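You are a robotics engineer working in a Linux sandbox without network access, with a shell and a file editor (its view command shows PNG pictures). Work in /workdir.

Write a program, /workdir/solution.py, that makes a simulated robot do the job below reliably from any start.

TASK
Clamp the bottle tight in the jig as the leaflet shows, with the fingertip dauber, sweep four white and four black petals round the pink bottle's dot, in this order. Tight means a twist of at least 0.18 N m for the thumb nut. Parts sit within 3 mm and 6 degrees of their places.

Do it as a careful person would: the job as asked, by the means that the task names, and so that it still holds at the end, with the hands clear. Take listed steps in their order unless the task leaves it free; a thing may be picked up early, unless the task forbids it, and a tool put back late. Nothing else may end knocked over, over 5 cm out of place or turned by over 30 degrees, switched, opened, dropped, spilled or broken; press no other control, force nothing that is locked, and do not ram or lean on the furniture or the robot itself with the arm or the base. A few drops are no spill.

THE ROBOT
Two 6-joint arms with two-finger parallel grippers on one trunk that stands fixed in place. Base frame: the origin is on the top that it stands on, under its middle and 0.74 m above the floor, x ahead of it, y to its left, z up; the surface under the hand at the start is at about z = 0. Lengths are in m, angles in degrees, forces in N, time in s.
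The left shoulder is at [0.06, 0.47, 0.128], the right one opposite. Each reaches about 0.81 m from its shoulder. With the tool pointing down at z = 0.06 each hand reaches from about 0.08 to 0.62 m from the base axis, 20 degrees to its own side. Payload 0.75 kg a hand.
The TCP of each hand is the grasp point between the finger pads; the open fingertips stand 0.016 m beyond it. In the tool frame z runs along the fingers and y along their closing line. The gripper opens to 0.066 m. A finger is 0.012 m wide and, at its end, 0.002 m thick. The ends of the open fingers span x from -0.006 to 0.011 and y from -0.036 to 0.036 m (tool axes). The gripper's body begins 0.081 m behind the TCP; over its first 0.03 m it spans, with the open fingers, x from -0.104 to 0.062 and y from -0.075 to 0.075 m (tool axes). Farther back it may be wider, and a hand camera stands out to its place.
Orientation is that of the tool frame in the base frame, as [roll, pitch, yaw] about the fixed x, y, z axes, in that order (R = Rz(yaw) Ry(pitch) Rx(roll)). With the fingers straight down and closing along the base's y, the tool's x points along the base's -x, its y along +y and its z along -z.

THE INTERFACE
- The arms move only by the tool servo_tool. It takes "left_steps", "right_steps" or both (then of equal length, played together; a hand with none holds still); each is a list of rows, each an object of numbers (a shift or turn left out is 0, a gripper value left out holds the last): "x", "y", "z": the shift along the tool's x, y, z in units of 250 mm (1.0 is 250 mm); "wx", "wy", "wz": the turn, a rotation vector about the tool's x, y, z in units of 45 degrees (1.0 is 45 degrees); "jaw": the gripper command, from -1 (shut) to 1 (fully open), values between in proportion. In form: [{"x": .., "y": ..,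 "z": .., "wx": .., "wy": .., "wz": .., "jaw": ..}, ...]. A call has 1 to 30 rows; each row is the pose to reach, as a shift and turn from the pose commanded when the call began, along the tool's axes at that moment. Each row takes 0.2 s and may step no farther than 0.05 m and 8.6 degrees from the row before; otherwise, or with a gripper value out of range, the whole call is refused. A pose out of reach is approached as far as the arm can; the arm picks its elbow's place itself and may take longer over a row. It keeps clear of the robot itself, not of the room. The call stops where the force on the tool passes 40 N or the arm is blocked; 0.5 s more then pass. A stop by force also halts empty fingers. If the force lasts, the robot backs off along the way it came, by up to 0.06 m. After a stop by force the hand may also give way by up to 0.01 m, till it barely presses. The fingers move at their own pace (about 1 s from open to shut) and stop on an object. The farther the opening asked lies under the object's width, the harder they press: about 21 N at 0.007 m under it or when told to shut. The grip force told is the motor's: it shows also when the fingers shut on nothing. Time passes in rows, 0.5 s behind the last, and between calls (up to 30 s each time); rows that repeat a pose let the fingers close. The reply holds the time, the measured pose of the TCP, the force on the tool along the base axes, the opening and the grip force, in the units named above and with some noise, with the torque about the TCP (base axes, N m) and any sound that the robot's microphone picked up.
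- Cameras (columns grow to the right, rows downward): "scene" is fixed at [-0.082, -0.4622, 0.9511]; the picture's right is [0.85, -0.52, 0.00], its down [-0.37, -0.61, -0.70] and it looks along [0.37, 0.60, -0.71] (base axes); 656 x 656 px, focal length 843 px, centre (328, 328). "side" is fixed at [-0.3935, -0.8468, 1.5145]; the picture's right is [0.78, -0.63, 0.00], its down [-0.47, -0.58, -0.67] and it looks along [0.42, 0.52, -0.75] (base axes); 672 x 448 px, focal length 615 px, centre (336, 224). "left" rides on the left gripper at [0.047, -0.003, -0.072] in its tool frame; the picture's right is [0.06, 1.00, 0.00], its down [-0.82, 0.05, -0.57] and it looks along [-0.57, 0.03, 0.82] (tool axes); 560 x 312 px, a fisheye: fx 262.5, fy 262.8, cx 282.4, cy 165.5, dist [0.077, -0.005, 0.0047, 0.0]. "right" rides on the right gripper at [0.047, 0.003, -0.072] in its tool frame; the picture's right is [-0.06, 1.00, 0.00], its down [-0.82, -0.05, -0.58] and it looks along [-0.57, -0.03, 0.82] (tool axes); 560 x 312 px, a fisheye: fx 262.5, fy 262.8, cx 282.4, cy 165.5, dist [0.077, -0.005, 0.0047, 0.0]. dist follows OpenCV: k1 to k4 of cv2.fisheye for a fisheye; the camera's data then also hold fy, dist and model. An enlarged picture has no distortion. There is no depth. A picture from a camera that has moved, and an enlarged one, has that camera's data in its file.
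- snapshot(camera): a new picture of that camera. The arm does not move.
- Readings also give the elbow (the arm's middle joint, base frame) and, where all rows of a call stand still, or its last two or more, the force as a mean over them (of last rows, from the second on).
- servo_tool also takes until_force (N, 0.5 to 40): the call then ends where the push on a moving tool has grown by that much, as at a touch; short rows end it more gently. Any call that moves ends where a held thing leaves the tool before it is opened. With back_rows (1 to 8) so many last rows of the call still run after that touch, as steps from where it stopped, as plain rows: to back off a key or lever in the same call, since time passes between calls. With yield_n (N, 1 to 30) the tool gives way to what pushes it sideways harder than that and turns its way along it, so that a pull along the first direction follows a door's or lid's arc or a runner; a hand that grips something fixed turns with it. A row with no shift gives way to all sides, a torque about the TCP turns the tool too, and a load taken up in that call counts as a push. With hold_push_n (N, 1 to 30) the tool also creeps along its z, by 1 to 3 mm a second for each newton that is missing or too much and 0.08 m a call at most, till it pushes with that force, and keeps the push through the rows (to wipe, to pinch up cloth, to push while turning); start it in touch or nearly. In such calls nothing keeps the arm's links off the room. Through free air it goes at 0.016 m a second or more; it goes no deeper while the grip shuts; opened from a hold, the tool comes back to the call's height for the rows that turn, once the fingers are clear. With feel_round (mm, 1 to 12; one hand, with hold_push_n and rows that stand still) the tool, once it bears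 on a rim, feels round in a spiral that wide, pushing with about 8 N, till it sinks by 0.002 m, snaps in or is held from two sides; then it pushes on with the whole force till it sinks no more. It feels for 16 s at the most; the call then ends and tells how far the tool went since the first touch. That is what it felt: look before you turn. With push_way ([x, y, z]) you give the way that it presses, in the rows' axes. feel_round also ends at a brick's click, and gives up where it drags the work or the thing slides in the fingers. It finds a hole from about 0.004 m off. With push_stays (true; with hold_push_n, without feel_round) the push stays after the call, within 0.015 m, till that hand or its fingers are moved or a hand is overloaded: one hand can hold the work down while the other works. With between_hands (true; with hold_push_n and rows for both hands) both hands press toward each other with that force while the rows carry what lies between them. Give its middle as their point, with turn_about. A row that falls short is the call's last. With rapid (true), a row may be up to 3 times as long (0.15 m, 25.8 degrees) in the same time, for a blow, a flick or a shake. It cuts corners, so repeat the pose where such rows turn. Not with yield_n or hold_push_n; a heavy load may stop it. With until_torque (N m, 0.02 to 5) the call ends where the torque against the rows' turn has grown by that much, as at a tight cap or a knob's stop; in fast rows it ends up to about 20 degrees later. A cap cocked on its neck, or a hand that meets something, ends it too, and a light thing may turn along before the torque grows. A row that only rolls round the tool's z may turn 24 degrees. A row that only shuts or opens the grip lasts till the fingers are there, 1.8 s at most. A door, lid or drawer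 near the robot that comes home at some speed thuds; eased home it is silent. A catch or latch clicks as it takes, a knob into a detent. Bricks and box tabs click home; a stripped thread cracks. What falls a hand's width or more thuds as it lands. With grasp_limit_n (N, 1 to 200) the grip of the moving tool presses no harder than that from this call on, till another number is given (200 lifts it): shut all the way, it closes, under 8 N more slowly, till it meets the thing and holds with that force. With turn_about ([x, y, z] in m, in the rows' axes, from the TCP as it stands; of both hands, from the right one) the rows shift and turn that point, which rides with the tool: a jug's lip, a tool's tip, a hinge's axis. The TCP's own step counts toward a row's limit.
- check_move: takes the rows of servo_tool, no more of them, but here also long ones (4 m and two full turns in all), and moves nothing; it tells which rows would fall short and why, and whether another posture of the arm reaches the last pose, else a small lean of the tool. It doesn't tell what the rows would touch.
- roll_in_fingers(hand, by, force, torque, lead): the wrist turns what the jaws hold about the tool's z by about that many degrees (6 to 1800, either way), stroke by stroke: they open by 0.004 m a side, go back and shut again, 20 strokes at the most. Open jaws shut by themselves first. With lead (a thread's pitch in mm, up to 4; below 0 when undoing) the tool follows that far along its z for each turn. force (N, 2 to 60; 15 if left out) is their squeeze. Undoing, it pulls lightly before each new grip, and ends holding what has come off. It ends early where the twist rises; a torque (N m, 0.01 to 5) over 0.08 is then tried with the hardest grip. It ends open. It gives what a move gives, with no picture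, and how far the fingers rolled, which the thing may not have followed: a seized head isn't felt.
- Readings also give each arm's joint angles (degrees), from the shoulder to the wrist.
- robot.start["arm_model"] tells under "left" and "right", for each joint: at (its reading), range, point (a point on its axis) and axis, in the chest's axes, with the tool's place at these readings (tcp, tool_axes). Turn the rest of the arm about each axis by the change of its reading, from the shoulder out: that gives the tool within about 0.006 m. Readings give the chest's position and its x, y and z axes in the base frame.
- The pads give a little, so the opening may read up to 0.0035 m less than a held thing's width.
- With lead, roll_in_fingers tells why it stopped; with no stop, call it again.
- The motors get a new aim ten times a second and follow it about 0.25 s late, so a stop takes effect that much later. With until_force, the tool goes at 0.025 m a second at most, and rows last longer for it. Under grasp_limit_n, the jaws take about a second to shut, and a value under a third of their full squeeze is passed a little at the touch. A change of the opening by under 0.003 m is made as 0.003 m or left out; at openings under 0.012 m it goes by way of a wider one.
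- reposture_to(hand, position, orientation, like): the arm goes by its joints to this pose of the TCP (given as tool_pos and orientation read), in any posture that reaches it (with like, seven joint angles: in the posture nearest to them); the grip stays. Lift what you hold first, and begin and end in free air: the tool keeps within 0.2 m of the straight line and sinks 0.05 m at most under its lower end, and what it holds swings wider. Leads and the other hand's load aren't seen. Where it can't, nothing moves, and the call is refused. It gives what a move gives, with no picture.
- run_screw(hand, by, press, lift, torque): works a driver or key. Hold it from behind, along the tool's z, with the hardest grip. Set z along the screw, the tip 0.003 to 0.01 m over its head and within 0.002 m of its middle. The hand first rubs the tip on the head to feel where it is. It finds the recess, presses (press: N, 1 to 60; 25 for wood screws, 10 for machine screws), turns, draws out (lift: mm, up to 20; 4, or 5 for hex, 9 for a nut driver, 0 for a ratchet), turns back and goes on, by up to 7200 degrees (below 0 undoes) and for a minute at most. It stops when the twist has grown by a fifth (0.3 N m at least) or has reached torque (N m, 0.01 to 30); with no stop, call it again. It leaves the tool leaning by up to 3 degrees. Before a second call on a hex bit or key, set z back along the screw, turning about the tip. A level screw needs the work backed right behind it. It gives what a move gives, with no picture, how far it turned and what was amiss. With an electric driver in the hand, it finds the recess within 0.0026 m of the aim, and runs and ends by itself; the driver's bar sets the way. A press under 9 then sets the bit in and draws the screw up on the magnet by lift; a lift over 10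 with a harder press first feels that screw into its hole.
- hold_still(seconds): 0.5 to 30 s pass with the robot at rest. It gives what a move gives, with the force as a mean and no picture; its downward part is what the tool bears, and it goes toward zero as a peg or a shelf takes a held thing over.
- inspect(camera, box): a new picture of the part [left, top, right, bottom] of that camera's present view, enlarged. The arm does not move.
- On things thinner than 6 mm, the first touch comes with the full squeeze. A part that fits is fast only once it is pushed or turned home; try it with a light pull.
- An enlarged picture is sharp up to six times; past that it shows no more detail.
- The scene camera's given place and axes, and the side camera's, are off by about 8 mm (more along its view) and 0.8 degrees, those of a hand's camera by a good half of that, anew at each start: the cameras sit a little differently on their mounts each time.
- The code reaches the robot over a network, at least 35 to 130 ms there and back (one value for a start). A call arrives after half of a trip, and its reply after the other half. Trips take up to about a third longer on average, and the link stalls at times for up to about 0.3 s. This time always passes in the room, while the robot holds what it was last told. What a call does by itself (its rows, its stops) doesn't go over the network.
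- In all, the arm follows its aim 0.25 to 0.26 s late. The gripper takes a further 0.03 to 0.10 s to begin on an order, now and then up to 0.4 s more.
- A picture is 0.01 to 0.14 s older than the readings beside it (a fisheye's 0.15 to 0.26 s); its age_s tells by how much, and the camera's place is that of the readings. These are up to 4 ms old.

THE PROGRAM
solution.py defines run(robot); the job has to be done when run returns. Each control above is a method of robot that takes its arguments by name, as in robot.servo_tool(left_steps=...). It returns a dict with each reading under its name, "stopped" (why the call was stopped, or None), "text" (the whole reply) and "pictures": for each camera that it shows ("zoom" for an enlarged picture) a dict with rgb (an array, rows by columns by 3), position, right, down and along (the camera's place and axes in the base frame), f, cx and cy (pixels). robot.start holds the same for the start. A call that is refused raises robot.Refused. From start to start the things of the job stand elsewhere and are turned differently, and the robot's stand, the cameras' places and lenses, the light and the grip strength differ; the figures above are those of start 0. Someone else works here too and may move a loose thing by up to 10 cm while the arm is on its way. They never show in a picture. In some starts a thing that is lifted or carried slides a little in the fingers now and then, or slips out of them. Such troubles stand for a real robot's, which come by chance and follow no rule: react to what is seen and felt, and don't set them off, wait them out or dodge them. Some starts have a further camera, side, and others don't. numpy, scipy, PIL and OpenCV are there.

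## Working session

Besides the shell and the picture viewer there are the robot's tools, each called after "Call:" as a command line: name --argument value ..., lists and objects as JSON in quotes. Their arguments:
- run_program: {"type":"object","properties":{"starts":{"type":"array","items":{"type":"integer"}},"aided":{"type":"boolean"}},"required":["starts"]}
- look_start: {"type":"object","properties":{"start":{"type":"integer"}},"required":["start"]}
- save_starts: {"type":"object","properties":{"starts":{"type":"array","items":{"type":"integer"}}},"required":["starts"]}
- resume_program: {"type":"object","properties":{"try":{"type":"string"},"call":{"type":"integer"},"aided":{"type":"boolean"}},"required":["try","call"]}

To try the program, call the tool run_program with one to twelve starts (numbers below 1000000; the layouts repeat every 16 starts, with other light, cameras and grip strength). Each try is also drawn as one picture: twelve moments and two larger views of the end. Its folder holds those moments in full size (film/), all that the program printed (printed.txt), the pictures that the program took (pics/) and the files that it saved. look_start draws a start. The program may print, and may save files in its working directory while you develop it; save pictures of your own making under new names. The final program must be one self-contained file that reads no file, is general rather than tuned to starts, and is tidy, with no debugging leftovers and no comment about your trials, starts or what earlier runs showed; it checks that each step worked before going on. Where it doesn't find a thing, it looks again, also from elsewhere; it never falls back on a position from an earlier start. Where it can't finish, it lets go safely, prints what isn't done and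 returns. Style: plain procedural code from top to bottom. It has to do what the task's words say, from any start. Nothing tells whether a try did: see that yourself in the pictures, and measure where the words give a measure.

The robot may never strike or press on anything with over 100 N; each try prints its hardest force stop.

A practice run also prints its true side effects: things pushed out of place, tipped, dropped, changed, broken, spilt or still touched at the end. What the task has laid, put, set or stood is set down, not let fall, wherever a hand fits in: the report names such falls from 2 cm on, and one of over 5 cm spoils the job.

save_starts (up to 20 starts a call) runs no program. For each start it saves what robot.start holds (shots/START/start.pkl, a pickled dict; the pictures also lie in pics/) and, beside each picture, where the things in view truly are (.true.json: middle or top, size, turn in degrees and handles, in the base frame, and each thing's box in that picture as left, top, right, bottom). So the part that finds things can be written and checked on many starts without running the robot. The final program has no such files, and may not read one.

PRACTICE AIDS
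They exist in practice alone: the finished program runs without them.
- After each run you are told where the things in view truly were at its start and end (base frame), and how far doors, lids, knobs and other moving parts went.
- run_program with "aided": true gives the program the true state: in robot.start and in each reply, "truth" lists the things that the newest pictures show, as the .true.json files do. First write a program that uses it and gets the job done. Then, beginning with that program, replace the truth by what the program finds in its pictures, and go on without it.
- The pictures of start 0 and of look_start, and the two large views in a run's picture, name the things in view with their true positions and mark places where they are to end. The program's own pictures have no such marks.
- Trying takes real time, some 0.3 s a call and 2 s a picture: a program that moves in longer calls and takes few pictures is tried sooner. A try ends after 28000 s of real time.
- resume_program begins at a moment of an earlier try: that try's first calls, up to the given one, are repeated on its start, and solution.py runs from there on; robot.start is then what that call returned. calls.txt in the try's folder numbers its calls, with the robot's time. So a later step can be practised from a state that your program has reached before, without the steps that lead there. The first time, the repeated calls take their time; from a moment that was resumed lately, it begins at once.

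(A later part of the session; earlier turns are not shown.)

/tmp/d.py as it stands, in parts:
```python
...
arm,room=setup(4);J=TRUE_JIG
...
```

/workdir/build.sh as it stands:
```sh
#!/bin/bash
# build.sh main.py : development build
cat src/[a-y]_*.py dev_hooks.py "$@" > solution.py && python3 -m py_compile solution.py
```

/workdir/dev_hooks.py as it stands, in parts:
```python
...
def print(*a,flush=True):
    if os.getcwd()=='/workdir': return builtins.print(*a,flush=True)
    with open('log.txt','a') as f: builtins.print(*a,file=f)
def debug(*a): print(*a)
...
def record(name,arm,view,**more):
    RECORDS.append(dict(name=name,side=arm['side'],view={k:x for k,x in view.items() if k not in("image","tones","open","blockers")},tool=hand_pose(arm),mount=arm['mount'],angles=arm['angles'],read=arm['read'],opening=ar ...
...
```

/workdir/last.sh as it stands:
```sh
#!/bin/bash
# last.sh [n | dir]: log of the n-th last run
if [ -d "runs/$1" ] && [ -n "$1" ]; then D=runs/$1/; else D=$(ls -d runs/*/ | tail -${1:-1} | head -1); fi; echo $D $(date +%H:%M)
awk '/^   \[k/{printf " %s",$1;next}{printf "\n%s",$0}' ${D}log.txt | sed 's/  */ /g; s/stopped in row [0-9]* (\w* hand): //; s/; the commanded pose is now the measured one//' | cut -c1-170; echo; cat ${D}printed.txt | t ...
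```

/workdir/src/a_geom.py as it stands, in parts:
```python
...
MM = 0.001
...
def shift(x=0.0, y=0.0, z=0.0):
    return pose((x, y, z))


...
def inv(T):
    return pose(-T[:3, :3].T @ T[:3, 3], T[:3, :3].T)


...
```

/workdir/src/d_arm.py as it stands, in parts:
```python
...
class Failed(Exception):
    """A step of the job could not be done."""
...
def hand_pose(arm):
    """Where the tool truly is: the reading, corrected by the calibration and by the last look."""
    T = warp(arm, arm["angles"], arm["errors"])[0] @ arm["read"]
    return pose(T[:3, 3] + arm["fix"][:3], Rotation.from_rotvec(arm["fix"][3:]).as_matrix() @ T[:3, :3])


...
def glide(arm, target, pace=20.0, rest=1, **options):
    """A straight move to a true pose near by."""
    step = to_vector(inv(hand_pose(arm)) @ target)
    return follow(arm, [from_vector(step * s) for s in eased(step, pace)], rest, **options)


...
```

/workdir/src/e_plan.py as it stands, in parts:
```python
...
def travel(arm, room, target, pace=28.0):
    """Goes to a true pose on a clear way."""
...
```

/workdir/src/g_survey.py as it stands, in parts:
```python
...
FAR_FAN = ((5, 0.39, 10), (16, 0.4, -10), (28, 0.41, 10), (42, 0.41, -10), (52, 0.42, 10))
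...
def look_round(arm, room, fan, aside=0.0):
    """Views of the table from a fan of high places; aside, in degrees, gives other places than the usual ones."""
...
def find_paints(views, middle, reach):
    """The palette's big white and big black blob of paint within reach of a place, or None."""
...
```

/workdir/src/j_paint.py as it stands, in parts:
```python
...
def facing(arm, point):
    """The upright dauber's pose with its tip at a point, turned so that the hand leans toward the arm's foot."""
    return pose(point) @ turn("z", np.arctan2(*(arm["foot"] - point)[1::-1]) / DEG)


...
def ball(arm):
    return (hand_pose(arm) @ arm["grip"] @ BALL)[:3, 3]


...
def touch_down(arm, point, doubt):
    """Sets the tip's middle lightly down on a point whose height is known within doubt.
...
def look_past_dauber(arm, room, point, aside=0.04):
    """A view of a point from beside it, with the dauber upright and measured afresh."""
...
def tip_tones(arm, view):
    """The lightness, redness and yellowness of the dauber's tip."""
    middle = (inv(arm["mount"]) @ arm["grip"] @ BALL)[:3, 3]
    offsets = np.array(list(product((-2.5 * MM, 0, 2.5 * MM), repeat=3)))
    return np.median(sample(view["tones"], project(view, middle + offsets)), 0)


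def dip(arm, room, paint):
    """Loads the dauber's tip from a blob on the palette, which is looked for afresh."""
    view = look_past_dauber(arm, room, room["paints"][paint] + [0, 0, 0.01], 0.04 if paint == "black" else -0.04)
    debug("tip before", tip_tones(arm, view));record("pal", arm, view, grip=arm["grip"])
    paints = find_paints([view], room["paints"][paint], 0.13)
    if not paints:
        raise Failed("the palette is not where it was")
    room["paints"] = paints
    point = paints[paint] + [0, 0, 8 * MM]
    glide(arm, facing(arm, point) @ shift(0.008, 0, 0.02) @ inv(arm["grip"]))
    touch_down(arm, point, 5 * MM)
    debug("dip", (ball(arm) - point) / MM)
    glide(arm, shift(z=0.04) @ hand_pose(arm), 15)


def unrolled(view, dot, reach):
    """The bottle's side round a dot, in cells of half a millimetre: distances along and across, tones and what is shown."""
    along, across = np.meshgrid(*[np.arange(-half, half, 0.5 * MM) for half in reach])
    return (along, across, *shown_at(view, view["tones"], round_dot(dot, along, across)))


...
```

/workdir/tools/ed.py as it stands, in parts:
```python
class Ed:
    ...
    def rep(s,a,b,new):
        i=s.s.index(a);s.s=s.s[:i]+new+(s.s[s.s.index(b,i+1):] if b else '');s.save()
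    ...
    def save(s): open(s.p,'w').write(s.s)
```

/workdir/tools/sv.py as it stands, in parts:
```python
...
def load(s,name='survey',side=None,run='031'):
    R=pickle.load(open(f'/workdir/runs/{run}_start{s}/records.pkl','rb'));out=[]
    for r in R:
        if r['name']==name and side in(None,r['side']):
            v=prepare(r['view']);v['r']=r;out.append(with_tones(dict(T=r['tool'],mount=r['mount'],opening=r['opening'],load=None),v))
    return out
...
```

```bash
cd /workdir; cat src/h_handle.py src/i_nuts.py; cat dev_hooks.py
```

```text
# ---------------------------------------------------------------- taking a part

RESTAGING = 15      # what it costs, in a grasp's plan, to set a part down once more
HOPELESS = 90       # the cost from which on a grasp is not tried


def grip_pose(x, z, pitch, tips=TIPS):
    """The tool in the frame of a part that it holds; its camera is on the part's +x side."""
    return shift(x * MM, 0, z * MM) @ turn("z", 180) @ turn("y", pitch) @ DOWN @ inv(tips)


def crampedness(arm, room, things, tool, opening):
    """A cost for working at a tool pose: it grows as room runs out there, just above it and on the way in."""
    way = [angles_for(arm, T) for T in (tool, shift(z=0.025) @ tool, tool @ shift(z=-0.04))]
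    if any(angles is None for angles in way):
        return np.inf
    room_left, wrist = clearance(arm, room, np.array(way), things, opening).min() / MM, abs(way[0][5])
    return 3 * max(10 - room_left, 0) + 10 * max(3 - room_left, 0) + wrist / 100 + max(wrist - 155, 0) / 2


def yaws_of(part):
    return range(0, 360, 30) if part["kind"] is NUT else (0, 180)


def best_turn(arm, room, part, place, grip):
    """The cost of putting a part in its place with this grip, and the turn of the part that keeps it lowest."""
    things, opening = obstacles(arm, room, part), part["kind"]["width"] + 12
    return min((crampedness(arm, room, things, place @ turn("z", yaw) @ grip, opening), yaw) for yaw in yaws_of(part))


def plan_grasp(arm, room, part, place):
    """Chooses how to take a part so that there is room for the hand here and, if possible, at its place.

    Turns the part's frame to suit. Returns the plan's cost, the part, the grip and the grip's sideways lean.
    """
    grips, opening = part["kind"]["grips"], part["kind"]["width"] + 12
    things = obstacles(arm, room, part)
    rolls = (0,) if part["pose"][2, 3] > 2 * MM else (0, 8, -8, 15, -15, 22, -22, 28, -28)
    choices = sorted((k * 1.5 + abs(pitch) * 0.2 + abs(roll) * 0.4, k, pitch, roll)
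                     for k, pitch, roll in product(range(len(grips)), (0, 10, -10, 20, -20, 30, -30), rolls))
    best, put_costs = (HOPELESS, 0, 0, 0, 0), {}
    for cost, k, pitch, roll in choices:
        if cost > best[0]:
            break
        grip = grip_pose(*grips[k], pitch)
        if roll:
            cost += RESTAGING
        else:
            if (k, pitch) not in put_costs:
                put_costs[k, pitch] = min(best_turn(arm, room, part, place, grip)[0], 2 * RESTAGING)
            cost += put_costs[k, pitch]
        for yaw in yaws_of(part) if cost < best[0] else ():
            tool = part["pose"] @ turn("z", yaw) @ grip @ TIPS @ turn("x", roll) @ inv(TIPS)
            best = min(best, (cost + crampedness(arm, room, things, tool, opening), yaw, k, pitch, roll))
    debug("grasp", where(room, part["pose"])[[0, 1, 5]], np.array(best))
    cost, yaw, k, pitch, roll = best
    part["pose"] = part["pose"] @ turn("z", yaw)
    return cost, part, grip_pose(*grips[k], pitch) @ TIPS @ turn("x", roll) @ inv(TIPS), roll


def take(arm, room, parts, place):
    """Takes up the handiest of these parts, and measures how it sits in the fingers."""
    cost, part, grip, roll = min((plan_grasp(arm, room, part, place) for part in parts), key=lambda plan: plan[0])
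    name, width = part["kind"]["name"], part["kind"]["width"]
    if cost >= HOPELESS:
        raise Failed("there is no room to take the " + name)
    set_opening(arm, width + 12, 4)
    travel(arm, room, part["pose"] @ grip @ shift(z=-0.06))
    for back, mm, degrees, nearer in ((0.06, 6, 5, 0.012), (0.012, 2, 2, 0.0)):
        if not sight_part(arm, room, part, snapshot(arm), mm, degrees):
            raise Failed("the %s is not where it was" % name)
        settle(arm, part["pose"] @ grip @ shift(z=-back), (2, 1.5, 5), 1.0)
        glide(arm, part["pose"] @ grip @ shift(z=-nearer), 10)
    settle(arm, part["pose"] @ grip, (1.0, 1.0, 1.5), 1.0)
    debug("settled", gap(part["pose"] @ grip, hand_pose(arm)))
    if np.linalg.norm(to_vector(inv(part["pose"] @ grip) @ hand_pose(arm))[:3]) > 5 * MM:
        raise Failed("the hand does not get to the " + name)
    arm["grip"] = inv(hand_pose(arm)) @ part["pose"]
    set_opening(arm, 0, 3)
    debug("closed", arm["opening"], arm["reply"][arm["side"] + "_grip_force"])
    if not width - 5 < arm["opening"] < width + 6:
        raise Failed("the fingers missed the " + name)
    arm["load"] = part
    sight_load(arm, room, snapshot(arm), roll=abs(roll))
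    glide(arm, shift(z=0.03) @ hand_pose(arm), 8)
    check_load(arm, room, snapshot(arm), roll=abs(roll))


def check_load(arm, room, view, roll=0.0):
    """Measures the held part, if need be with a wider search, and fails if it is gone."""
    if arm["opening"] < arm["load"]["kind"]["width"] - 5 or not (sight_load(arm, room, view, roll=roll)
                                                               or sight_load(arm, room, view, 6, 12, roll)):
        raise Failed("the %s has slipped in the fingers" % arm["load"]["kind"]["name"])


# ---------------------------------------------------------------- setting a part down

def off_place(arm, place):
    """How far the held part is from a place, in that place's axes."""
    return to_vector(inv(place) @ hand_pose(arm) @ arm["grip"])


def push_down(arm, force, rows=3, **options):
    down = hand_pose(arm)[2, :3] * -1
    reply = play(arm, [{}] * rows, hold_push_n=force, push_way=down.tolist(), **options)
    debug("   push:", reply["stopped"], reply["t"], arm["force"])
    return reply


def draw_back(arm, height):
    """Draws the fingers back along their length until their tips are above a height."""
    for _ in range(4):
        tips = hand_pose(arm) @ TIPS
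        if tips[2, 3] < height:
            glide(arm, hand_pose(arm) @ shift(z=(height + 0.008 - tips[2, 3]) / tips[2, 2]), 12)


def let_go(arm, opening):
    """Opens the fingers and draws them back until they are clear of the part."""
    part, arm["load"] = arm["load"], None
    part["pose"] = hand_pose(arm) @ arm["grip"]
    set_opening(arm, opening, 3)
    draw_back(arm, carry(part["pose"], part["kind"]["skin"])[:, 2].max() + 0.02)


def free_spot(arm, room):
    """The roomiest place on the table near by where the held part can stand and be taken from straight above."""
    part, here = arm["load"], hand_pose(arm)[:3, 3]
    things, opening = obstacles(arm, room), part["kind"]["width"] + 30
    spots = np.array([pose(arm["foot"]) @ turn("z", bearing) @ shift(radius) @ turn("z", yaw) for bearing, radius, yaw
                      in product(range(-85, 10, 6), np.arange(0.22, 0.37, 0.02), range(0, 360, 45))])
    clouds = [np.concatenate([carry(spot, part["kind"]["skin"]), carry(spot @ inv(arm["grip"]), hand_skin(opening)[::4])])
              for spot in spots]
    merits = distance_to(things + room["walls"], np.array(clouds)) - 0.03 * np.linalg.norm(spots[:, :3, 3] - here, axis=1)
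    upright = grip_pose(*part["kind"]["grips"][0], 0)
    return min(spots[np.argsort(-merits)[:40]], key=lambda spot: sum(
        crampedness(arm, room, things, spot @ grip, opening) for grip in (inv(arm["grip"]), upright)))


def set_aside(arm, room):
    """Stands the held part on a free spot of the table."""
    part, spot = arm["load"], free_spot(arm, room)
    debug("set aside at", where(room, spot))
    travel(arm, room, shift(z=0.03) @ spot @ inv(arm["grip"]))
    sight_load(arm, room, snapshot(arm))
    settle(arm, shift(z=0.006) @ spot, (4, 4, 2), 1.0, point=arm["grip"])
    push_down(arm, 3, 8)
    debug("down", show(off_place(arm, spot)))
    let_go(arm, part["kind"]["width"] + 12)
    part["pose"] = shift(*part["pose"][:2, 3]) @ turn("z", heading(part["pose"]))


def fetch(arm, room, parts, place):
    """Takes one of these parts with a grip that suits its place, if need be by way of a free spot.

    Returns the part's turn at that place.
    """
    for _ in range(3):
        if not arm["load"]:
            take(arm, room, parts, place)
        parts = [arm["load"]]
        cost, yaw = best_turn(arm, room, arm["load"], place, inv(arm["grip"]))
        debug("fetched", cost, arm["grip"][:3, 2], arm["grip"][:3, 3] / MM)
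        if cost < 2 * RESTAGING and abs(arm["grip"][1, 2]) < np.sin(5 * DEG):
            return turn("z", yaw)
        set_aside(arm, room)
    raise Failed("the hand gets no good hold of the " + parts[0]["kind"]["name"])


# ---------------------------------------------------------------- putting a part into the jig

def look_at_both(arm, room, base):
    """Measures, in one picture, the held part and the jig or block that it goes into."""
    view = snapshot(arm)
    check_load(arm, room, view)
    if base is room["jig"]:
        sight_jig(arm, room, view)
    else:
        sight_part(arm, room, base, view, 3, 2)
    keep("both", view, hand_pose(arm) @ arm["mount"], [base], own_blockers(arm, hand_pose(arm)) + [p for p in room["parts"] if p is not arm["load"] and p is not base])


def sits_at(part, place):
    """Whether a part is in its place; the limits leave a margin for what the camera may be off."""
    off = to_vector(inv(place) @ part["pose"])
    return np.linalg.norm(off[:2]) < 2.5 * MM and off[2] < 3 * MM and np.linalg.norm(off[3:]) < 5 * DEG


def put_in(arm, room, base, seat, mouth):
    """Lowers the held part onto its seat in the base, which begins mouth millimetres higher.

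    Where the part sticks, it is lifted off and lined up again.
    """
    part = arm["load"]
    travel(arm, room, shift(z=(mouth + 22) * MM) @ base["pose"] @ seat @ inv(arm["grip"]))
    for _ in range(4):
        for height, mm, degrees in ((7, (1.0, 1.0, 2.0), 0.7), (2.5, (0.6, 0.6, 1.2), 0.5)):
            look_at_both(arm, room, base)
            place = base["pose"] @ seat
            ok = settle(arm, shift(z=(mouth + height) * MM) @ place, mm, degrees, point=arm["grip"])
            debug("lined up", ok, show(off_place(arm, place)))
        push_down(arm, 6, feel_round=3)
        debug("felt", show(off_place(arm, place)))
        for _ in range(4):
            before = off_place(arm, place)[2]
            push_down(arm, 7, 15 if before > 0.01 else 5)
            if before - off_place(arm, place)[2] < 1.5 * MM:
                break
            debug("pushed", show(off_place(arm, place)))
        look_at_both(arm, room, base)
        debug("seen", show(off_place(arm, place)))
        if off_place(arm, place)[2] < 3 * MM:
            let_go(arm, part["kind"]["width"] + 12)
            part["pose"], view = place, snapshot(arm)
            sight_jig(arm, room, view)
            if not sight_part(arm, room, part, view, 2, 2):
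                room["parts"] = [other for other in room["parts"] if other is not part]
                raise Failed("the %s is not seen in its place" % part["kind"]["name"])
            if not sits_at(part, place):
                raise Failed("the %s does not sit right" % part["kind"]["name"])
            return
        glide(arm, shift(z=(mouth + 22) * MM - off_place(arm, place)[2]) @ hand_pose(arm), 6)
    raise Failed("the %s does not go into its place" % part["kind"]["name"])


# ---------------------------------------------------------------- the bottle

CORNER = shift(8.5 * MM, 0, 15 * MM)   # the fingertips' corner, about which the pinched bottle swivels
NECK_PINCH = -28.0
AXIS = 72.5                            # the height of the bottle's axis in the jig


def laid(jig, tilt):
    """The bottle's pose when it lies on the far saddle with its neck raised by so many degrees."""
    forward_by = 0.6 * max(tilt - 7, 0)
    return (jig["pose"] @ shift(0, (forward_by - 111) * MM, (AXIS + tilt / 15) * MM) @ turn("z", -90) @ turn("y", tilt)
            @ shift(-111 * MM))


def pinched_at(arm):
    return (inv(arm["grip"]) @ CORNER)[0, 3] / MM


def pinch_neck(arm, bottle, grip):
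    settle(arm, bottle["pose"] @ grip, (1.5, 1.0, 1.5), 1.0)
    set_opening(arm, 0, 3)
    debug("closed", arm["opening"])
    if not 40 < arm["opening"] < 56:
        raise Failed("the fingers missed the bottle's neck")
    arm["load"], arm["grip"] = bottle, inv(hand_pose(arm)) @ bottle["pose"]


def sight_bottle(arm, room, bottle, mm):
    view = snapshot(arm)
    sight_jig(arm, room, view)
    if not sight_part(arm, room, bottle, view, mm, mm / 2):
        raise Failed("the bottle is not where it was")


def take_bottle(arm, room, bottle):
    """The body is wider than the grip: the leaning hand pinches the neck, whose end then bears on the palm."""
    grip = grip_pose(NECK_PINCH, 0, 45, CORNER)
    set_opening(arm, FULL_OPENING, 4)
    travel(arm, room, shift(z=0.08) @ bottle["pose"] @ grip)
    for rise, mm in ((0.03, 6), (0.006, 3)):
        sight_bottle(arm, room, bottle, mm)
        glide(arm, shift(z=rise) @ bottle["pose"] @ grip, 10)
    pinch_neck(arm, bottle, grip)
    arm["grip"] = inv(grip_pose(NECK_PINCH - 1.5, 0, 60, CORNER))
    glide(arm, shift(z=0.075) @ bottle["pose"] @ shift(0.008) @ grip, 6)
    debug("lifted", arm["opening"])
    glide(arm, shift(z=0.13) @ bottle["pose"] @ shift(0.008) @ grip, 8)
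    check_load(arm, room, snapshot(arm))
    debug("held", arm["opening"], pinched_at(arm), gap(inv(grip_pose(NECK_PINCH - 1.5, 0, 60, CORNER)), arm["grip"]))


def lay_bottle(arm, room):
    """Sets the bottle's base into the far saddle, then lowers its neck while the hand comes upright."""
    jig, bottle = room["jig"], arm["load"]
    glide(arm, shift(z=0.035) @ laid(jig, 20) @ inv(arm["grip"]), 12)
    look_at_both(arm, room, jig)
    settle(arm, shift(z=0.012) @ laid(jig, 20), (2, 2, 3), 1.0, point=arm["grip"])
    debug("over", show(off_place(arm, laid(jig, 20))), arm["opening"], pinched_at(arm))
    pinch, start = pinched_at(arm), hand_pose(arm)
    path = [laid(jig, 20 - 12 * s ** 1.5) @ grip_pose(pinch, 0, 60 - 42 * s, CORNER) for s in np.linspace(0, 1, 20)]
    follow(arm, inv(start) @ np.array([shift(z=0.008) @ path[0], shift(z=0.004) @ path[0]] + path))
    arm["grip"] = inv(grip_pose(pinch, 0, 18, CORNER))
    look_at_both(arm, room, jig)
    debug("low", show(off_place(arm, laid(jig, 8))), arm["opening"], pinched_at(arm))
    pinch = pinched_at(arm)
    settle(arm, laid(jig, 7) @ grip_pose(pinch, 0, 17, CORNER) @ CORNER, (1, 1, 1.5), 1.5, point=CORNER)
    arm["grip"] = inv(grip_pose(pinch, 0, 10, CORNER))
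    glide(arm, laid(jig, 0) @ inv(arm["grip"]), 3)
    debug("down", show(off_place(arm, laid(jig, 0))), arm["opening"])
    push_down(arm, 4, 6)
    debug("pushed", show(off_place(arm, laid(jig, 0))), arm["opening"])
    let_go(arm, 62)
    bottle["pose"] = laid(jig, 0)


def centre_bottle(arm, room, bottle):
    """Slides the bottle along its saddles until it lies midway between the end stops."""
    place, grip = laid(room["jig"], 0), grip_pose(NECK_PINCH - 6, 0, 10, CORNER)
    set_opening(arm, 62, 2)
    travel(arm, room, bottle["pose"] @ grip @ shift(z=-0.055))
    for _ in range(5):
        sight_bottle(arm, room, bottle, 3)
        off = to_vector(inv(place) @ bottle["pose"])
        debug("bottle off", show(off));truth(arm["robot"], "pink")
        if abs(off[0]) < 1.3 * MM and sits_at(bottle, shift(z=MM) @ place):
            return
        bottle["pose"] = place @ shift(off[0])
        glide(arm, bottle["pose"] @ grip, 8)
        pinch_neck(arm, bottle, grip)
        settle(arm, place, (0.5, 3, 3), 3, point=arm["grip"])
        debug("slid", show(off_place(arm, place)))
        let_go(arm, 62)
    raise Failed("the bottle does not lie midway between the end stops")

# ---------------------------------------------------------------- the thumb nuts

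WRIST_END = 160.0      # degrees either way; the last joint's angle falls as the tool turns clockwise
NUT_SEAT = 106.0
TIGHT, FIRM = 0.25, 0.32      # twists as read, in N m: the wrist's own friction adds about 0.05 to the nut's


def roll(arm, degrees, **options):
    """Turns the tool about its own axis, clockwise as seen from behind."""
    count = int(np.ceil(abs(degrees) / 23))
    return play(arm, [{"wz": float(degrees * k / count / 45)} for k in range(1, count + 1)], **options)


def twist(arm):
    return -arm["read"][:3, 2] @ arm["reply"][arm["side"] + "_moment"]


def over_nut(arm, nut, off_axis=0.0):
    """The upright tool, turned as it is now, with its fingertips beside a nut's rim."""
    turned_nut = pose(nut["pose"][:3, 3]) @ turn("z", heading(hand_pose(arm)))
    return turned_nut @ grip_pose(3.9 - off_axis, 5.5, 0)


def regrip(arm, room, nut, wrist, off_axis=0.0):
    """Opens the fingers round a nut on its stud, turns the wrist back to this angle and takes hold again."""
    set_opening(arm, 42, 2)
    settle(arm, over_nut(arm, nut), (2, 2, 2), 1.5)
    roll(arm, arm["angles"][5] - wrist)
    height = nut["pose"][2, 3]
    if not sight_part(arm, room, nut, snapshot(arm), 2, 0):
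        raise Failed("the thumb nut is not seen on its stud")
    nut["pose"][2, 3] = (2 * height + nut["pose"][2, 3]) / 3
    settle(arm, over_nut(arm, nut, off_axis), (1, 1, 1.2), 1.0)
    set_opening(arm, 0, 2)
    if not 23 < arm["opening"] < 31:
        raise Failed("the fingers missed the thumb nut")


def come_to_nut(arm, room, nut):
    set_opening(arm, 42, 2)
    tool = min((nut["pose"] @ turn("z", yaw) @ grip_pose(3.9, 5.5, 0) for yaw in yaws_of(nut)),
               key=lambda T: crampedness(arm, room, obstacles(arm, room, nut), T, 42))
    travel(arm, room, shift(z=0.04) @ tool)
    view = snapshot(arm)
    sight_jig(arm, room, view)
    if not sight_part(arm, room, nut, view, 2, 0):
        raise Failed("the thumb nut is not seen on its stud")
    settle(arm, shift(z=0.02) @ over_nut(arm, nut), (1.5, 1.5, 4), 1.0)
    glide(arm, over_nut(arm, nut), 8)


def run_down(arm, room, nut):
    """Turns a nut down its stud, stroke by stroke, until it bears on the clamp bar."""
    for _ in range(14):
        regrip(arm, room, nut, WRIST_END)
        stopped = roll(arm, arm["angles"][5] + WRIST_END, hold_push_n=3, until_torque=0.08)["stopped"]
        lower = nut["pose"][2, 3] - 1.25 * MM * (WRIST_END - arm["angles"][5]) / 360
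        nut["pose"][2, 3] = max(lower, (NUT_SEAT - 0.5) * MM)
        debug("stroke to", arm["angles"][5], stopped, lower / MM, arm["reply"]["t"]);truth(arm["robot"], "nut")
        if stopped and lower < (NUT_SEAT + 3) * MM:
            return
    raise Failed("a thumb nut does not run down its stud")


def tighten(arm, room, nut):
    """Turns a nut on in small steps until the twist is firm, or is tight and the fingers give."""
    for attempt in range(4):
        regrip(arm, room, nut, float(np.clip(arm["angles"][5], -90, WRIST_END)), 2.5)
        twists = [0.0]
        while len(twists) < 12 and np.mean(twists[-2:]) < FIRM:
            roll(arm, 3 if twists[-1] > 0.12 else 5)
            twists.append(twist(arm))
        debug("twists", np.array(twists));truth(arm["robot"], "nut")
        if np.convolve(twists, [0.5, 0.5]).max() >= (TIGHT if attempt else FIRM):
            return
    raise Failed("a thumb nut does not get tight")


def leave_nut(arm):
    set_opening(arm, 42, 2)
    draw_back(arm, (STUD_TOP + 25) * MM)

import pickle
np.set_printoptions(precision=2,suppress=True,linewidth=200)
RECORDS=[];KEPT=[0]
import builtins,os
def print(*a,flush=True):
    if os.getcwd()=='/workdir': return builtins.print(*a,flush=True)
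    with open('log.txt','a') as f: builtins.print(*a,file=f)
def debug(*a): print(*a)
def show(v): return np.r_[v[:3]/MM,v[3:]/DEG]
def gap(A,B): return show(to_vector(inv(A)@B))
def draw(view,camera,things,blockers=(),scale=2,col=(255,0,0)):
    im=cv2.resize(view['rgb'],None,fx=scale,fy=scale,interpolation=cv2.INTER_CUBIC)
    for t in things:
        e=visible_edges(view,camera,t,list(things)+list(blockers))
        if not len(e): continue
        px,n=traces(view,inv(camera)@t['pose'],e)
        o,s=nearest_steps(view,px,n,2,t["shape"].get("tint"))
        for p,oo,ss in zip((px+0.5)*scale-0.5,o,s):
            cv2.circle(im,(int(round(p[0]*16)),int(round(p[1]*16))),12,(0,255,0) if abs(oo)<1.2 and ss>0.055 else col,-1,cv2.LINE_AA,4)
    return im
def keep(name,view,camera,things,blockers=()):
    KEPT[0]+=1
    cv2.imwrite('k%03d_%s.jpg'%(KEPT[0],name),draw(view,camera,things,blockers,2 if view.get('model')=='fisheye' else 1)[...,::-1])
    print('   [k%03d]'%KEPT[0])
def record(name,arm,view,**more):
    RECORDS.append(dict(name=name,side=arm['side'],view={k:x for k,x in view.items() if k not in("image","tones","open","blockers")},tool=hand_pose(arm),mount=arm['mount'],angles=arm['angles'],read=arm['read'],opening=arm['opening'],errors=arm['errors'],**more))
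def dump():
    pickle.dump(RECORDS,open('records.pkl','wb'))
class Counter:
    def __init__(s,r): s.r=r; s.n=0; s.start=r.start; s.Refused=r.Refused
    def __getattr__(s,k):
        f=getattr(s.r,k)
        def g(**kw):
            s.n+=1; return f(**kw)
        return g
def save_state(name,robot,**state):
    def strip(o):
        return {k:(None if k in('robot','reply') else v) for k,v in o.items()} if isinstance(o,dict) and 'robot' in o else o
    pickle.dump({'n':robot.n,**{k:strip(v) for k,v in state.items()}},open('state_%s.pkl'%name,'wb'))
    print('STATE',name,'after call',robot.n,flush=True)
def load_state(path,robot):
    st=pickle.load(open(path,'rb'));kinds={k['name']:k for k in(SADDLE,STOP,REST,BOTTLE,BAR,NUT,HOLDER,HANDLE)}
    robot.n=st.get('n',273)
    for v in st.values():
        if isinstance(v,dict) and 'robot' in v: v['robot']=robot;note(v,robot.hold_still(seconds=0.5))
    for p in st['room']['parts']:
        p['kind']=kinds.get(p['kind']['name'],p['kind']);p['shape']=p['kind']['shape']
    return st
def refresh(room):
    room['jig']['shape']=jig_shape()
    for f in room['fixtures']+room['walls']: f['shape'].setdefault('tint',None)
```

```bash
cd /workdir; cat tools/common.py; cat /tmp/x12.py; cat /tmp/x5.py; cat dev.py; cat tools/ed.py; cat tools/sv.py
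```

```text
NAMES={'bottle saddle':SADDLE,'end stop':STOP,'neck rest':REST,'clamp bar':BAR,'thumb nut':NUT,'pink bottle':BOTTLE}
TRUE_JIG=shift(0.275,0.11)
def truth_room(robot,room):
    F=room['jig']['pose']@inv(TRUE_JIG)
    room['parts']=[]
    for t in robot.start['truth']:
        if t['name'] in NAMES:
            k=NAMES[t['name']]
            T=shift(t['centre'][0],t['centre'][1],t['foot_top_z'][0])@turn('z',t['yaw']+90) if k is not BOTTLE else shift(*t['centre'])@turn('z',-90)
            room['parts'].append({**placed(k['shape'],F@T),'kind':k})
    room['fixtures']=[room['jig'],placed(rack_shape(),F@shift(0.43,0.41))]
    room['walls']=[placed(shape([],[block((-600,900),(622,900),(-10,900)),block((-600,900),(575,900),(250,900)),solid([(x,y,z) for x,z in((530,0),(610,270),(900,0),(900,270)) for y in(-600,340)]),solid([(x,y,z) for x,z in((580,0),(630,270),(900,0),(900,270)) for y in(340,700)])]),F)]
def survey_views(arm,room):
    for bearing,radius,lean in((-2,0.27,25),(-22,0.27,25),(-42,0.27,25),(-62,0.27,25),(-82,0.27,25),(-50,0.42,10),(-28,0.42,10),(-5,0.40,10)):
        T=pose(arm['foot']+arm['errors'][10:]*MM)@turn('z',bearing)@shift(radius,0,0.25)@turn('y',lean)@DOWN
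        travel(arm,room,T); record('survey',arm,snapshot(arm))
def where(room,T): return gap(room['jig']['pose'],T)
def truth(robot,name,camera='side'):
    if 'truth' not in robot.start: return
    p=robot.snapshot(camera=camera if camera in robot.start['pictures'] else 'scene');print('   TRUTH',[(t['centre'],t['yaw'],t['tilt']) for t in p['truth'] if name in t['name'] and (name!='nut' or t['centre'][2]>.02)])
def upgrade(room):
    room['racks']=room['fixtures'][1:]
def run(robot):
    robot=Counter(robot)
    st=load_state('/workdir/runs/023_start0/state_paint.pkl',robot);arm,room=st['right'],st['room'];J=room['jig']['pose'];F=J@inv(TRUE_JIG);upgrade(room)
    try:
        views=find_loose(arm,room,FAR_FAN,((HANDLE,1),))
        room['paints']=find_paints(views,np.array([.4,-.3]),.3)
        take_dauber(arm,room)
        dot=J@shift(0,-.055,AXIS*MM+BODY)@turn('z',90)
        dot=sight_dot(look_past_dauber(arm,room,dot[:3,3]),dot,(.04,.015))
        print('DOT',where(room,dot))
        def look():
            v=look_past_dauber(arm,room,dot[:3,3]);D=dot[:3,3]
            print('tip',tip_tones(arm,v));record('w',arm,v,dot=dot,grip=arm['grip']);sight_dot(v,dot,(.004,.004))
            return v
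        for paint,r,a0,a1 in PETALS:
            print('=====',paint,a0,arm['reply']['t'])
            dip(arm,room,paint);truth(robot,'palette')
            look()
            glide(arm,facing(arm,dot[:3,3])@shift(.02,0,.03)@inv(arm['grip']))
            sweep(arm,dot,r*MM,a0,a1)
            v=look();truth(robot,'pink')
        D=dot[:3,3];record('z',arm,enlarged(arm,v,np.array([D+.045,D-.045,D+[.045,-.045,0],D+[-.045,.045,0]]),0),dot=dot,grip=arm['grip'])
        put_dauber_back(arm,room);go_home(arm,room)
    except Failed as e: print('FAILED',e)
    finally: dump()
def run(robot):
    robot=Counter(robot)
    left,right=new_arm(robot,'left'),new_arm(robot,'right')
    jig=find_jig(robot)
    room=dict(jig=jig,fixtures=[jig],parts=[],walls=[])
    def save(n): print('=====',n,left['reply']['t']);save_state(n,robot,left=left,right=right,room=room)
    try:
        calibrate_on_jig(right,room);go_home(right,room)
        calibrate_on_jig(left,room)
        truth_room(robot,room)
        J=jig['pose']
        for k,x,y,z,mouth in((SADDLE,0,-105,6,12),(SADDLE,0,-15,6,12),(STOP,0,-154,6,12),(STOP,0,154,6,12),(REST,0,90,18,105),(BOTTLE,0,0,0,0),(BAR,0,90,92,31),(NUT,-36,90,113,10),(NUT,36,90,113,10)):
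            save(k['name'].split()[-1]+str(y+x))
            part=[p for p in room['parts'] if p['kind'] is k and 'done' not in p][0]
            if k is BOTTLE:
                take_bottle(left,room,part);lay_bottle(left,room)
            else:
                place=fetch(left,room,part,J@shift(x*MM,y*MM,z*MM))
                put_in(left,room,place,mouth)
            part['done']=1
            if k is NUT:
                come_to_nut(left,room,part);run_down(left,room,part);tighten(left,room,part);leave_nut(left)
        part=[p for p in room['parts'] if p['kind'] is NUT][0]
        come_to_nut(left,room,part);tighten(left,room,part);leave_nut(left)
        go_home(left,room)
        save('paint')
    except Failed as e: print('FAILED',e)
    finally: dump()

import glob
for f in sorted(glob.glob('/workdir/src/[a-y]_*.py')): exec(compile(open(f).read(),f,'exec'))
exec(open('/workdir/dev_hooks.py').read())
from PIL import Image
def readpose(r,h): return pose(r[h+'_tool_pos'],Rotation.from_euler('xyz',r[h+'_orientation'],degrees=True).as_matrix())
def tile(ims,out,cols):
    h=max(i.shape[0] for i in ims);w=max(i.shape[1] for i in ims)
    M=np.zeros((h*((len(ims)+cols-1)//cols),w*cols,3),np.uint8)
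    for k,i in enumerate(ims): M[(k//cols)*h:(k//cols)*h+i.shape[0],(k%cols)*w:(k%cols)*w+i.shape[1]]=i
    Image.fromarray(M).save(out)
class Fake:
    def __init__(s,n): s.start=pickle.load(open(f'/workdir/shots/{n}/start.pkl','rb'))
    def snapshot(s,camera): return s.start
class Ed:
    def __init__(s,p): s.p='/workdir/src/'+p;s.s=open(s.p).read()
    def rep(s,a,b,new):
        i=s.s.index(a);s.s=s.s[:i]+new+(s.s[s.s.index(b,i+1):] if b else '');s.save()
    def sub(s,a,b):
        assert s.s.count(a)==1,(s.s.count(a),a)
        s.s=s.s.replace(a,b);s.save()
    def add(s,t): s.s+=t;s.save()
    def save(s): open(s.p,'w').write(s.s)
exec(open('/workdir/dev.py').read());exec(open('/workdir/tools/common.py').read())
import json,time
real_hand_pose=hand_pose
def hand_pose(arm): return arm['T'] if 'T' in arm else real_hand_pose(arm)
S=[2,3,4,5,6,8,9,10,11,12,13,14]
def load(s,name='survey',side=None,run='031'):
    R=pickle.load(open(f'/workdir/runs/{run}_start{s}/records.pkl','rb'));out=[]
    for r in R:
        if r['name']==name and side in(None,r['side']):
            v=prepare(r['view']);v['r']=r;out.append(with_tones(dict(T=r['tool'],mount=r['mount'],opening=r['opening'],load=None),v))
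    return out
def truths(s):
    seen={}
    for f in glob.glob(f'/workdir/shots/{s%16}/pics/*.true.json'):
        d=json.load(open(f))
        for t in (d if isinstance(d,list) else d['things']): seen[(t['name'],tuple(t['centre']))]=t
    return list(seen.values())
def finger_mask(v):
    r=v['r'];m=np.zeros(v['rgb'].shape[:2],np.uint8)
    for body in finger_solids(r['opening'],1.5):
        px=project(v,carry(inv(r['mount']),skin([body],3)))
        cv2.fillConvexPoly(m,cv2.convexHull(px.round().astype(np.int32)),1)
    return m
def true_parts(s,jig):
    F=jig@inv(TRUE_JIG);out=[]
    for t in truths(s):
        k=NAMES.get(t['name'],DAUBER if 'dauber' in t['name'] else None)
        if k:
            T=shift(t['centre'][0],t['centre'][1],t['foot_top_z'][0])@turn('z',t['yaw']+90) if k is not BOTTLE else shift(*t['centre'])@turn('z',-90)
            out.append({**placed(k['shape'],F@T),'kind':k})
    return out
```

```bash
cd /workdir; ls runs/032_start0 runs/032_start0/pics; cat > /tmp/p1.py <<'E'
exec(open('/workdir/tools/sv.py').read())
R=pickle.load(open('/workdir/runs/032_start0/records.pkl','rb'))
print([r['name'] for r in R])
r=[r for r in R if r['name']=='pal'][0]
Image.fromarray(cv2.resize(r['view']['rgb'],None,fx=2,fy=2,interpolation=cv2.INTER_CUBIC)).save('/tmp/m.png')
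print(r['tool'][:3,3])
E
python3 /tmp/p1.py
```

```text
runs/032_start0:
calls.txt
film
film.png
k001_part.jpg
k002_part.jpg
k003_part.jpg
k004_part.jpg
k005_load.jpg
k006_load.jpg
k007_load.jpg
k008_load.jpg
k009_load.jpg
log.txt
pics
printed.txt
records.pkl
solution.py

runs/032_start0/pics:
668_right.json
668_right.png
670_right.json
670_right.png
672_right.json
672_right.png
674_right.json
674_right.png
676_right.json
676_right.png
679_right.json
679_right.png
681_right.json
681_right.png
697_right.json
697_right.png
699_right.json
699_right.png
702_right.json
702_right.png
['survey', 'survey', 'survey', 'survey', 'survey', 'pal']
[ 0.38 -0.28  0.13]
```

View /tmp/m.png

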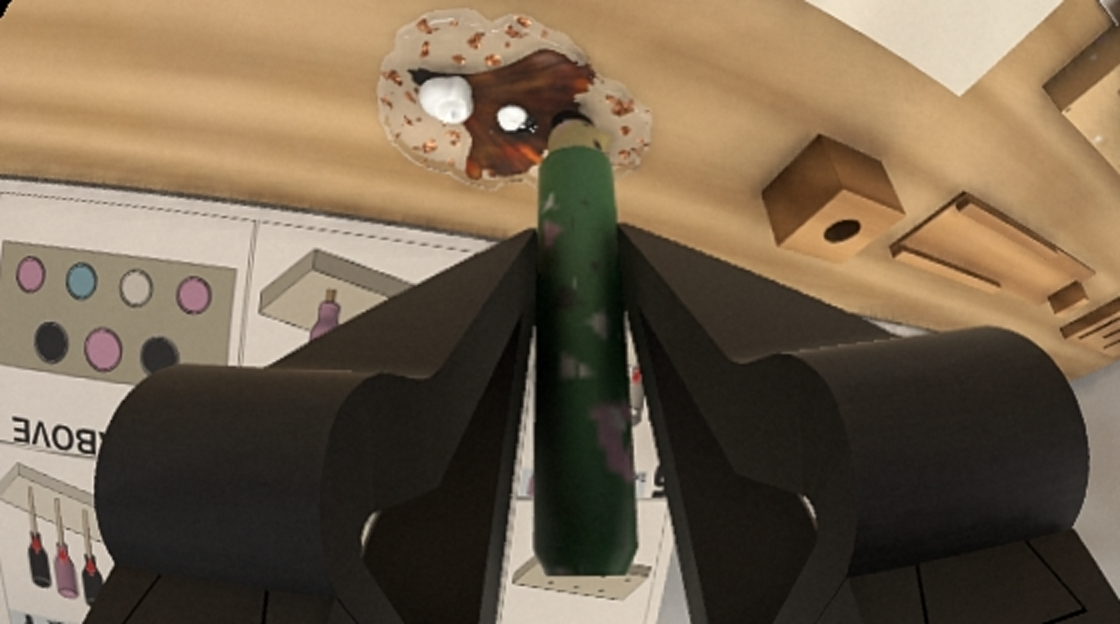

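```bash
cd /workdir; cat > /tmp/e.py <<'E'
exec(open('/workdir/tools/ed.py').read())
e=Ed('j_paint.py')
e.rep('def dip(arm','def unrolled','''def sight_paints(arm, room):
    """Finds the blobs on the palette afresh: from either side of it, else from high above."""
    middle = (room["paints"]["white"] + room["paints"]["black"]) / 2
    for aside in (0.065, -0.065, None):
        views = [look_past_dauber(arm, room, middle + [0, 0, 0.01], aside)] if aside else look_round(arm, room, FAR_FAN)
        debug("tip before", tip_tones(arm, views[0]));record("pal", arm, views[0], grip=arm["grip"])
        paints = find_paints(views, middle, 0.13)
        if paints:
            room["paints"] = paints
            return
    raise Failed("the palette is not found")


def dip(arm, room, paint):
    """Loads the dauber's tip from a blob on the palette."""
    sight_paints(arm, room)
    point = room["paints"][paint] + [0, 0, 8 * MM]
    travel(arm, room, facing(arm, point) @ shift(0.008, 0, 0.03) @ inv(arm["grip"]))
    touch_down(arm, point, 5 * MM)
    debug("dip", (ball(arm) - point) / MM)
    glide(arm, shift(z=0.04) @ hand_pose(arm), 15)


''')
E
python3 /tmp/e.py; ./build.sh tools/common.py /tmp/x12.py
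```

```text
(no output)
```

Call:
resume_program --try "023_start0" --call 612 --aided true

```text
start 0: the program ran to its end; ended at 1603 s after 513 calls; force stops 0; side effects: none; picture: runs/033_start0/film.png
truly, at the start (base frame, m): bottle saddle middle [0.499, 0.213, 0.023], turned 6.0 degrees; end stop middle [0.43, 0.485, 0.043], turned -90.0 degrees; bottle saddle middle [0.304, 0.399, 0.023], turned 152.0 degrees; end stop middle [0.43, 0.385, 0.043], turned -90.0 degrees; neck rest middle [0.177, 0.31, 0.037], turned -140.0 degrees; clamp bar middle [0.203, 0.471, 0.007], turned 158.0 degrees; pink bottle middle [0.43, 0.1, 0.04], turned 0.0 degrees; thumb nut middle [0.361, 0.246, 0.009], turned -58.0 degrees; thumb nut middle [0.463, 0.581, 0.009], turned -14.0 degrees; fingertip dauber middle [0.432, -0.125, 0.05], turned -90.0 degrees; drying rack middle [0.28, -0.285, 0.014], turned -90.0 degrees; resin palette middle [0.445, -0.273, 0.008], turned 82.0 degrees; drying rack leaflet middle [0.624, -0.335, 0.133], turned -90.0 degrees
truly, at the end (base frame, m): bottle saddle middle [0.275, 0.005, 0.029], turned 90.0 degrees; end stop middle [0.275, -0.045, 0.045], turned -90.0 degrees; bottle saddle middle [0.275, 0.095, 0.029], turned 90.0 degrees; end stop middle [0.275, 0.264, 0.045], turned -90.0 degrees; neck rest middle [0.274, 0.2, 0.055], turned -91.0 degrees; clamp bar middle [0.276, 0.2, 0.099], turned 90.0 degrees; pink bottle middle [0.275, 0.112, 0.073], turned 0.0 degrees; thumb nut middle [0.239, 0.2, 0.115], turned -119.0 degrees; thumb nut middle [0.311, 0.2, 0.115], turned 12.0 degrees; fingertip dauber middle [0.426, -0.133, 0.084], turned -92.0 degrees; resin palette middle [0.447, -0.272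, 0.008], turned 83.0 degrees; drying rack middle [0.28, -0.285, 0.014], turned -90.0 degrees; drying rack leaflet middle [0.624, -0.335, 0.133], turned -90.0 degrees; jig leaflet middle [0.629, 0.128, 0.133], turned -89.0 degrees
```

```bash
cd /workdir; ./last.sh | grep -v "^ r \|^ down\|^leads\|^load match\|^jig match" | cut -c1-200; cat tools/unroll.py; python3 tools/unroll.py runs/033_start0 w
```

```text
runs/033_start0/ 00:38

 dauber [ 156.04 -235.25 4. 78.35] peak 0.53 colour 0.62 views 4
 paints [(0.128, array([ 443., -303.]), array([ 444., -253.]))]
dauber's block match 0.98 of 158 [-0.33 1.09 -1.51 -0.21 -0.01 -0.18] [k001]
dauber match 0.83 of 84 [-0.48 0.69 1.14 -0.5 -0.28 -0. ] [k002]
dauber's block match 0.98 of 170 [-0.29 0.07 -0.09 -0.21 0.01 0.26] [k003]
dauber match 0.76 of 84 [-0.52 0.66 0.43 -0.5 -0.26 -0. ] [k004]
closed 14.8
way with 0 vias; gaps [ 7.68 20. ]
dot by [ 2.24 -0.49] darkness 0.3623874
DOT [ 0.49 -52.76 108.3 0.61 0.61 90. ]
===== white -5 1023.3
tip before [-0.62 -0.47 0.09]
 paints [(0.096, array([ 442.5, -304. ]), array([ 444.5, -254. ]))]
dip [ 3.43 0.51 -0.84]
 TRUTH [([0.446, -0.273, 0.008], 83.0, 0)]
tip [-0.64 -0.45 0.07]
dot by [0.24 0.07] darkness 0.35634536
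tip [-0.65 -0.45 0.08]
dot by [-0.68 -0.74] darkness 0.40702623
 TRUTH [([0.275, 0.112, 0.073], 0.0, 89)]
===== white 185 1081.0
tip before [-0.62 -0.47 0.08]
 paints [(0.099, array([ 443.5, -303. ]), array([ 444.5, -254. ]))]
dip [ 1.82 -0.11 -0.86]
 TRUTH [([0.446, -0.273, 0.008], 83.0, 0)]
tip [-0.65 -0.45 0.08]
dot by [-0.89 -0.6 ] darkness 0.40061715
way with 0 vias; gaps [19.62 20. ]
tip [-0.64 -0.45 0.07]
dot by [ 0.32 -0.84] darkness 0.4323545
 TRUTH [([0.275, 0.112, 0.073], 0.0, 89)]
===== white 5 1138.1
tip before [-0.62 -0.48 0.07]
 paints [(0.097, array([ 444. , -303.5]), array([ 445. , -254.5]))]
dip [ 1.78 1.32 -1.37]
 TRUTH [([0.446, -0.273, 0.008], 83.0, 0)]
tip [-0.64 -0.45 0.08]
dot by [ 0.45 -0.74] darkness 0.4380353
tip [-0.64 -0.45 0.07]
dot by [ 0.21 -0.64] darkness 0.46525174
 TRUTH [([0.275, 0.112, 0.073], 0.0, 89)]
===== white 175 1195.0
tip before [-0.63 -0.48 0.08]
 paints [(0.099, array([ 443.5, -303. ]), array([ 444.5, -254. ]))]
dip [ 2.31 0.36 -1.18]
 TRUTH [([0.446, -0.273, 0.008], 83.0, 0)]
tip [-0.64 -0.45 0.07]
dot by [ 0.04 -0.43] darkness 0.47175258
tip [-0.64 -0.45 0.07]
dot by [ 0.32 -0.53] darkness 0.4679979
 TRUTH [([0.275, 0.112, 0.073], 0.0, 89)]
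===== black -50 1248.1
tip before [-0.62 -0.47 0.07]
 paints [(0.097, array([ 444. , -303.5]), array([ 445. , -254.5]))]
dip [ 1.88 0.2 -4.4 ]
 TRUTH [([0.447, -0.273, 0.008], 83.0, 0)]
tip [-0.65 -0.45 0.07]
dot by [ 0.28 -0.23] darkness 0.48227152
tip [-0.66 -0.45 0.08]
dot by [ 0.73 -0.4 ] darkness 0.46137804
 TRUTH [([0.275, 0.112, 0.073], 0.0, 89)]
===== black 130 1304.5
tip before [-0.64 -0.47 0.08]
 paints [(0.098, array([ 444.5, -303. ]), array([ 444.5, -254. ]))]
dip [ 2.53 -0.2 -3.9 ]
 TRUTH [([0.447, -0.273, 0.008], 83.0, 0)]
tip [-0.65 -0.45 0.07]
dot by [ 1.14 -0.31] darkness 0.46404803
tip [-0.65 -0.45 0.08]
dot by [-1.13 -0.47] darkness 0.4116619
 TRUTH [([0.275, 0.112, 0.073], 0.0, 89)]
===== black 140 1360.1
tip before [-0.65 -0.48 0.07]
 paints [(0.099, array([ 444.5, -302.5]), array([ 445.5, -253.5]))]
dip [ 1.56 0.05 -4.24]
 TRUTH [([0.447, -0.272, 0.008], 83.0, 0)]
tip [-0.66 -0.45 0.07]
dot by [-0.86 -0.53] darkness 0.4116235
way with 0 vias; gaps [19.96 20. ]
tip [-0.66 -0.46 0.07]
dot by [-0.97 -0.64] darkness 0.37326595
 TRUTH [([0.275, 0.112, 0.073], 0.0, 89)]
===== black 220 1413.6
tip before [-0.65 -0.47 0.07]
 paints [(0.099, array([ 445., -303.]), array([ 445., -254.]))]
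dip [ 2.38 0.29 -4.11]
 TRUTH [([0.447, -0.272, 0.008], 83.0, 0)]
tip [-0.66 -0.46 0.08]
dot by [-0.54 -0.37] darkness 0.3769082
tip [-0.66 -0.44 0.07]
dot by [-0.44 -3.81] darkness 0.2941862
 TRUTH [([0.275, 0.112, 0.073], 0.0, 89)]
dauber's block match 0.96 of 116 [-0.06 0.01 0.62 0.15 0.02 0.25] [k057] [k058]
lined up True [-0.97 -0.83 36.36 -0.07 0.47 -0.11]
dauber's block match 0.95 of 124 [-0.2 0.08 -0.46 0.11 0.02 -0.07] [k060] [k061]
lined up False [-0.41 0.9 32.57 -0.03 -0.14 -0.15]
 push: it sank and bears again, or is held from two sides 1490.4 [1.61 0.93 5.12]
felt [-7.03 -3.08 16.59 0.07 2.51 0.54]
 push: None 1494.0 [-0.89 -1.67 8.67]
dauber's block match 0.94 of 128 [-0.2 0.04 0.1 -0.04 -0.02 -0.04] [k063] [k064]
seen [-11.79 -1.67 16.67 0.41 -0.69 0.59]
dauber's block match 0.94 of 126 [ 0.23 -0.08 0.13 0.04 0.04 0.14] [k066] [k067]
lined up True [ 0.06 -0.72 37.34 -0.04 0.03 0.01]
dauber's block match 0.96 of 113 [-0.06 -0.14 0.16 -0.13 0.03 -0.15] [k069] [k070]
lined up True [-0.22 0.39 32.54 0.16 -0.25 0.1 ]
 push: None 1531.4 [ 0.45 -0.37 8.35]
felt [-7.71 -2.03 13.35 -0.15 1.96 1.11]
 push: None 1535.0 [2.19 1.54 9.7 ]
dauber's block match 0.97 of 131 [-0.1 -0.06 -0.7 0.01 0. -0.08] [k072] [k073]
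seen [-5.64 -1.72 15.81 -0.09 0.05 0.7 ]
dauber's block match 0.95 of 141 [ 0.18 0.19 0.49 -0.01 -0.04 0.07] [k075] [k076]
lined up True [ 0.76 0.04 36.92 0.02 -0.13 0. ]
dauber's block match 0.95 of 130 [-0.36 -0.03 -0.04 -0. 0.02 0.16] [k078] [k079]
lined up True [ 0.5 0.49 32.29 0.22 -0.23 -0.1 ]
 push: None 1566.0 [ 0.5 -0.15 8.32]
felt [-6.52 -1.48 13.97 -0.15 1.58 1. ]
 push: None 1569.6 [ 5.88 4.73 10.02]
dauber's block match 0.96 of 146 [ 0.08 -0.06 -0.19 0.07 0.06 -0.22] [k081] [k082]
seen [-5.49 -1.52 16.08 -0.34 1.77 1.08]
dauber's block match 0.97 of 155 [ 0.38 0.11 0.65 0.2 -0.07 0.33] [k084] [k085]
lined up True [-0.69 0.37 37.18 -0.22 0.21 0. ]
dauber's block match 0.95 of 150 [-0.33 -0.02 -0.55 -0.29 0.21 0.01] [k087] [k088]
lined up True [ 0.18 -0.3 31.7 -0.21 0.13 -0.14]
 push: it sank and bears again, or is held from two sides 1597.2 [1.09 0.57 8.02]
felt [-0.88 0.12 -0.43 0.09 -0.43 1.18]
 push: None 1598.7 [1.44 0.76 9.47]
dauber's block match 0.92 of 151 [-0.17 -0.41 -0.19 0.36 0.23 0.3 ] [k090] [k091]
seen [-0.42 0.12 5.26 -0.28 5.2 1.15]
FAILED the dauber does not go into its place

import sys
exec(open('/workdir/dev.py').read())
R=pickle.load(open(sys.argv[1]+'/records.pkl','rb'))
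ims=[]
for r in R:
    if r['name']!=(sys.argv[2] if len(sys.argv)>2 else 'z'): continue
    v=r['view'];cam=r['tool']@r['mount'];dot=r['dot']
    a,b=np.meshgrid(np.arange(-30,30,.25)*MM,np.arange(-50,50,.25)*MM)
    px=project(v,carry(inv(cam),round_dot(dot,-b,-a)))
    im=sample(v['rgb'],px);im[~in_frame(v,px,0)]=0;im=im.copy()
    g=im.astype(float).mean(-1);m=(np.hypot(a,b)<.012);w=np.clip(np.percentile(g[m],85)*.8-g,0,None)*m
    print(len(ims),(w*-b).sum()/w.sum()/MM,(w*-a).sum()/w.sum()/MM)
    for q in(10,19): cv2.circle(im,(120,200),q*4,(0,255,0),1,cv2.LINE_AA)
    ims.append(im)
tile(ims,'/tmp/m.png',5)
0 0.1856620923186597 0.11514784623371792
1 -0.920366132987563 -0.7928740318543328
2 -1.14604346129567 -0.6366358311586249
3 0.4550823296823849 -0.9289821728687258
4 0.5891387437112295 -0.8257815171201097
5 0.1814226253465323 -0.6321656990522475
6 -0.0006800676213819341 -0.4263968748233674
7 0.2701120283640117 -0.5296532731353192
8 0.23931521030995173 -0.2246096402906837
9 0.8489278232392903 -0.39162230515906277
10 1.309319288275168 -0.28492118679131445
11 -1.5762351928740312 -0.44873698390957856
12 -1.3151830581329775 -0.5228978377332449
13 -1.4138293396926231 0.7622465286939726
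14 -1.0556028261431294 1.1335318698011418
15 -0.7983780509963054 -2.251685341085741
```

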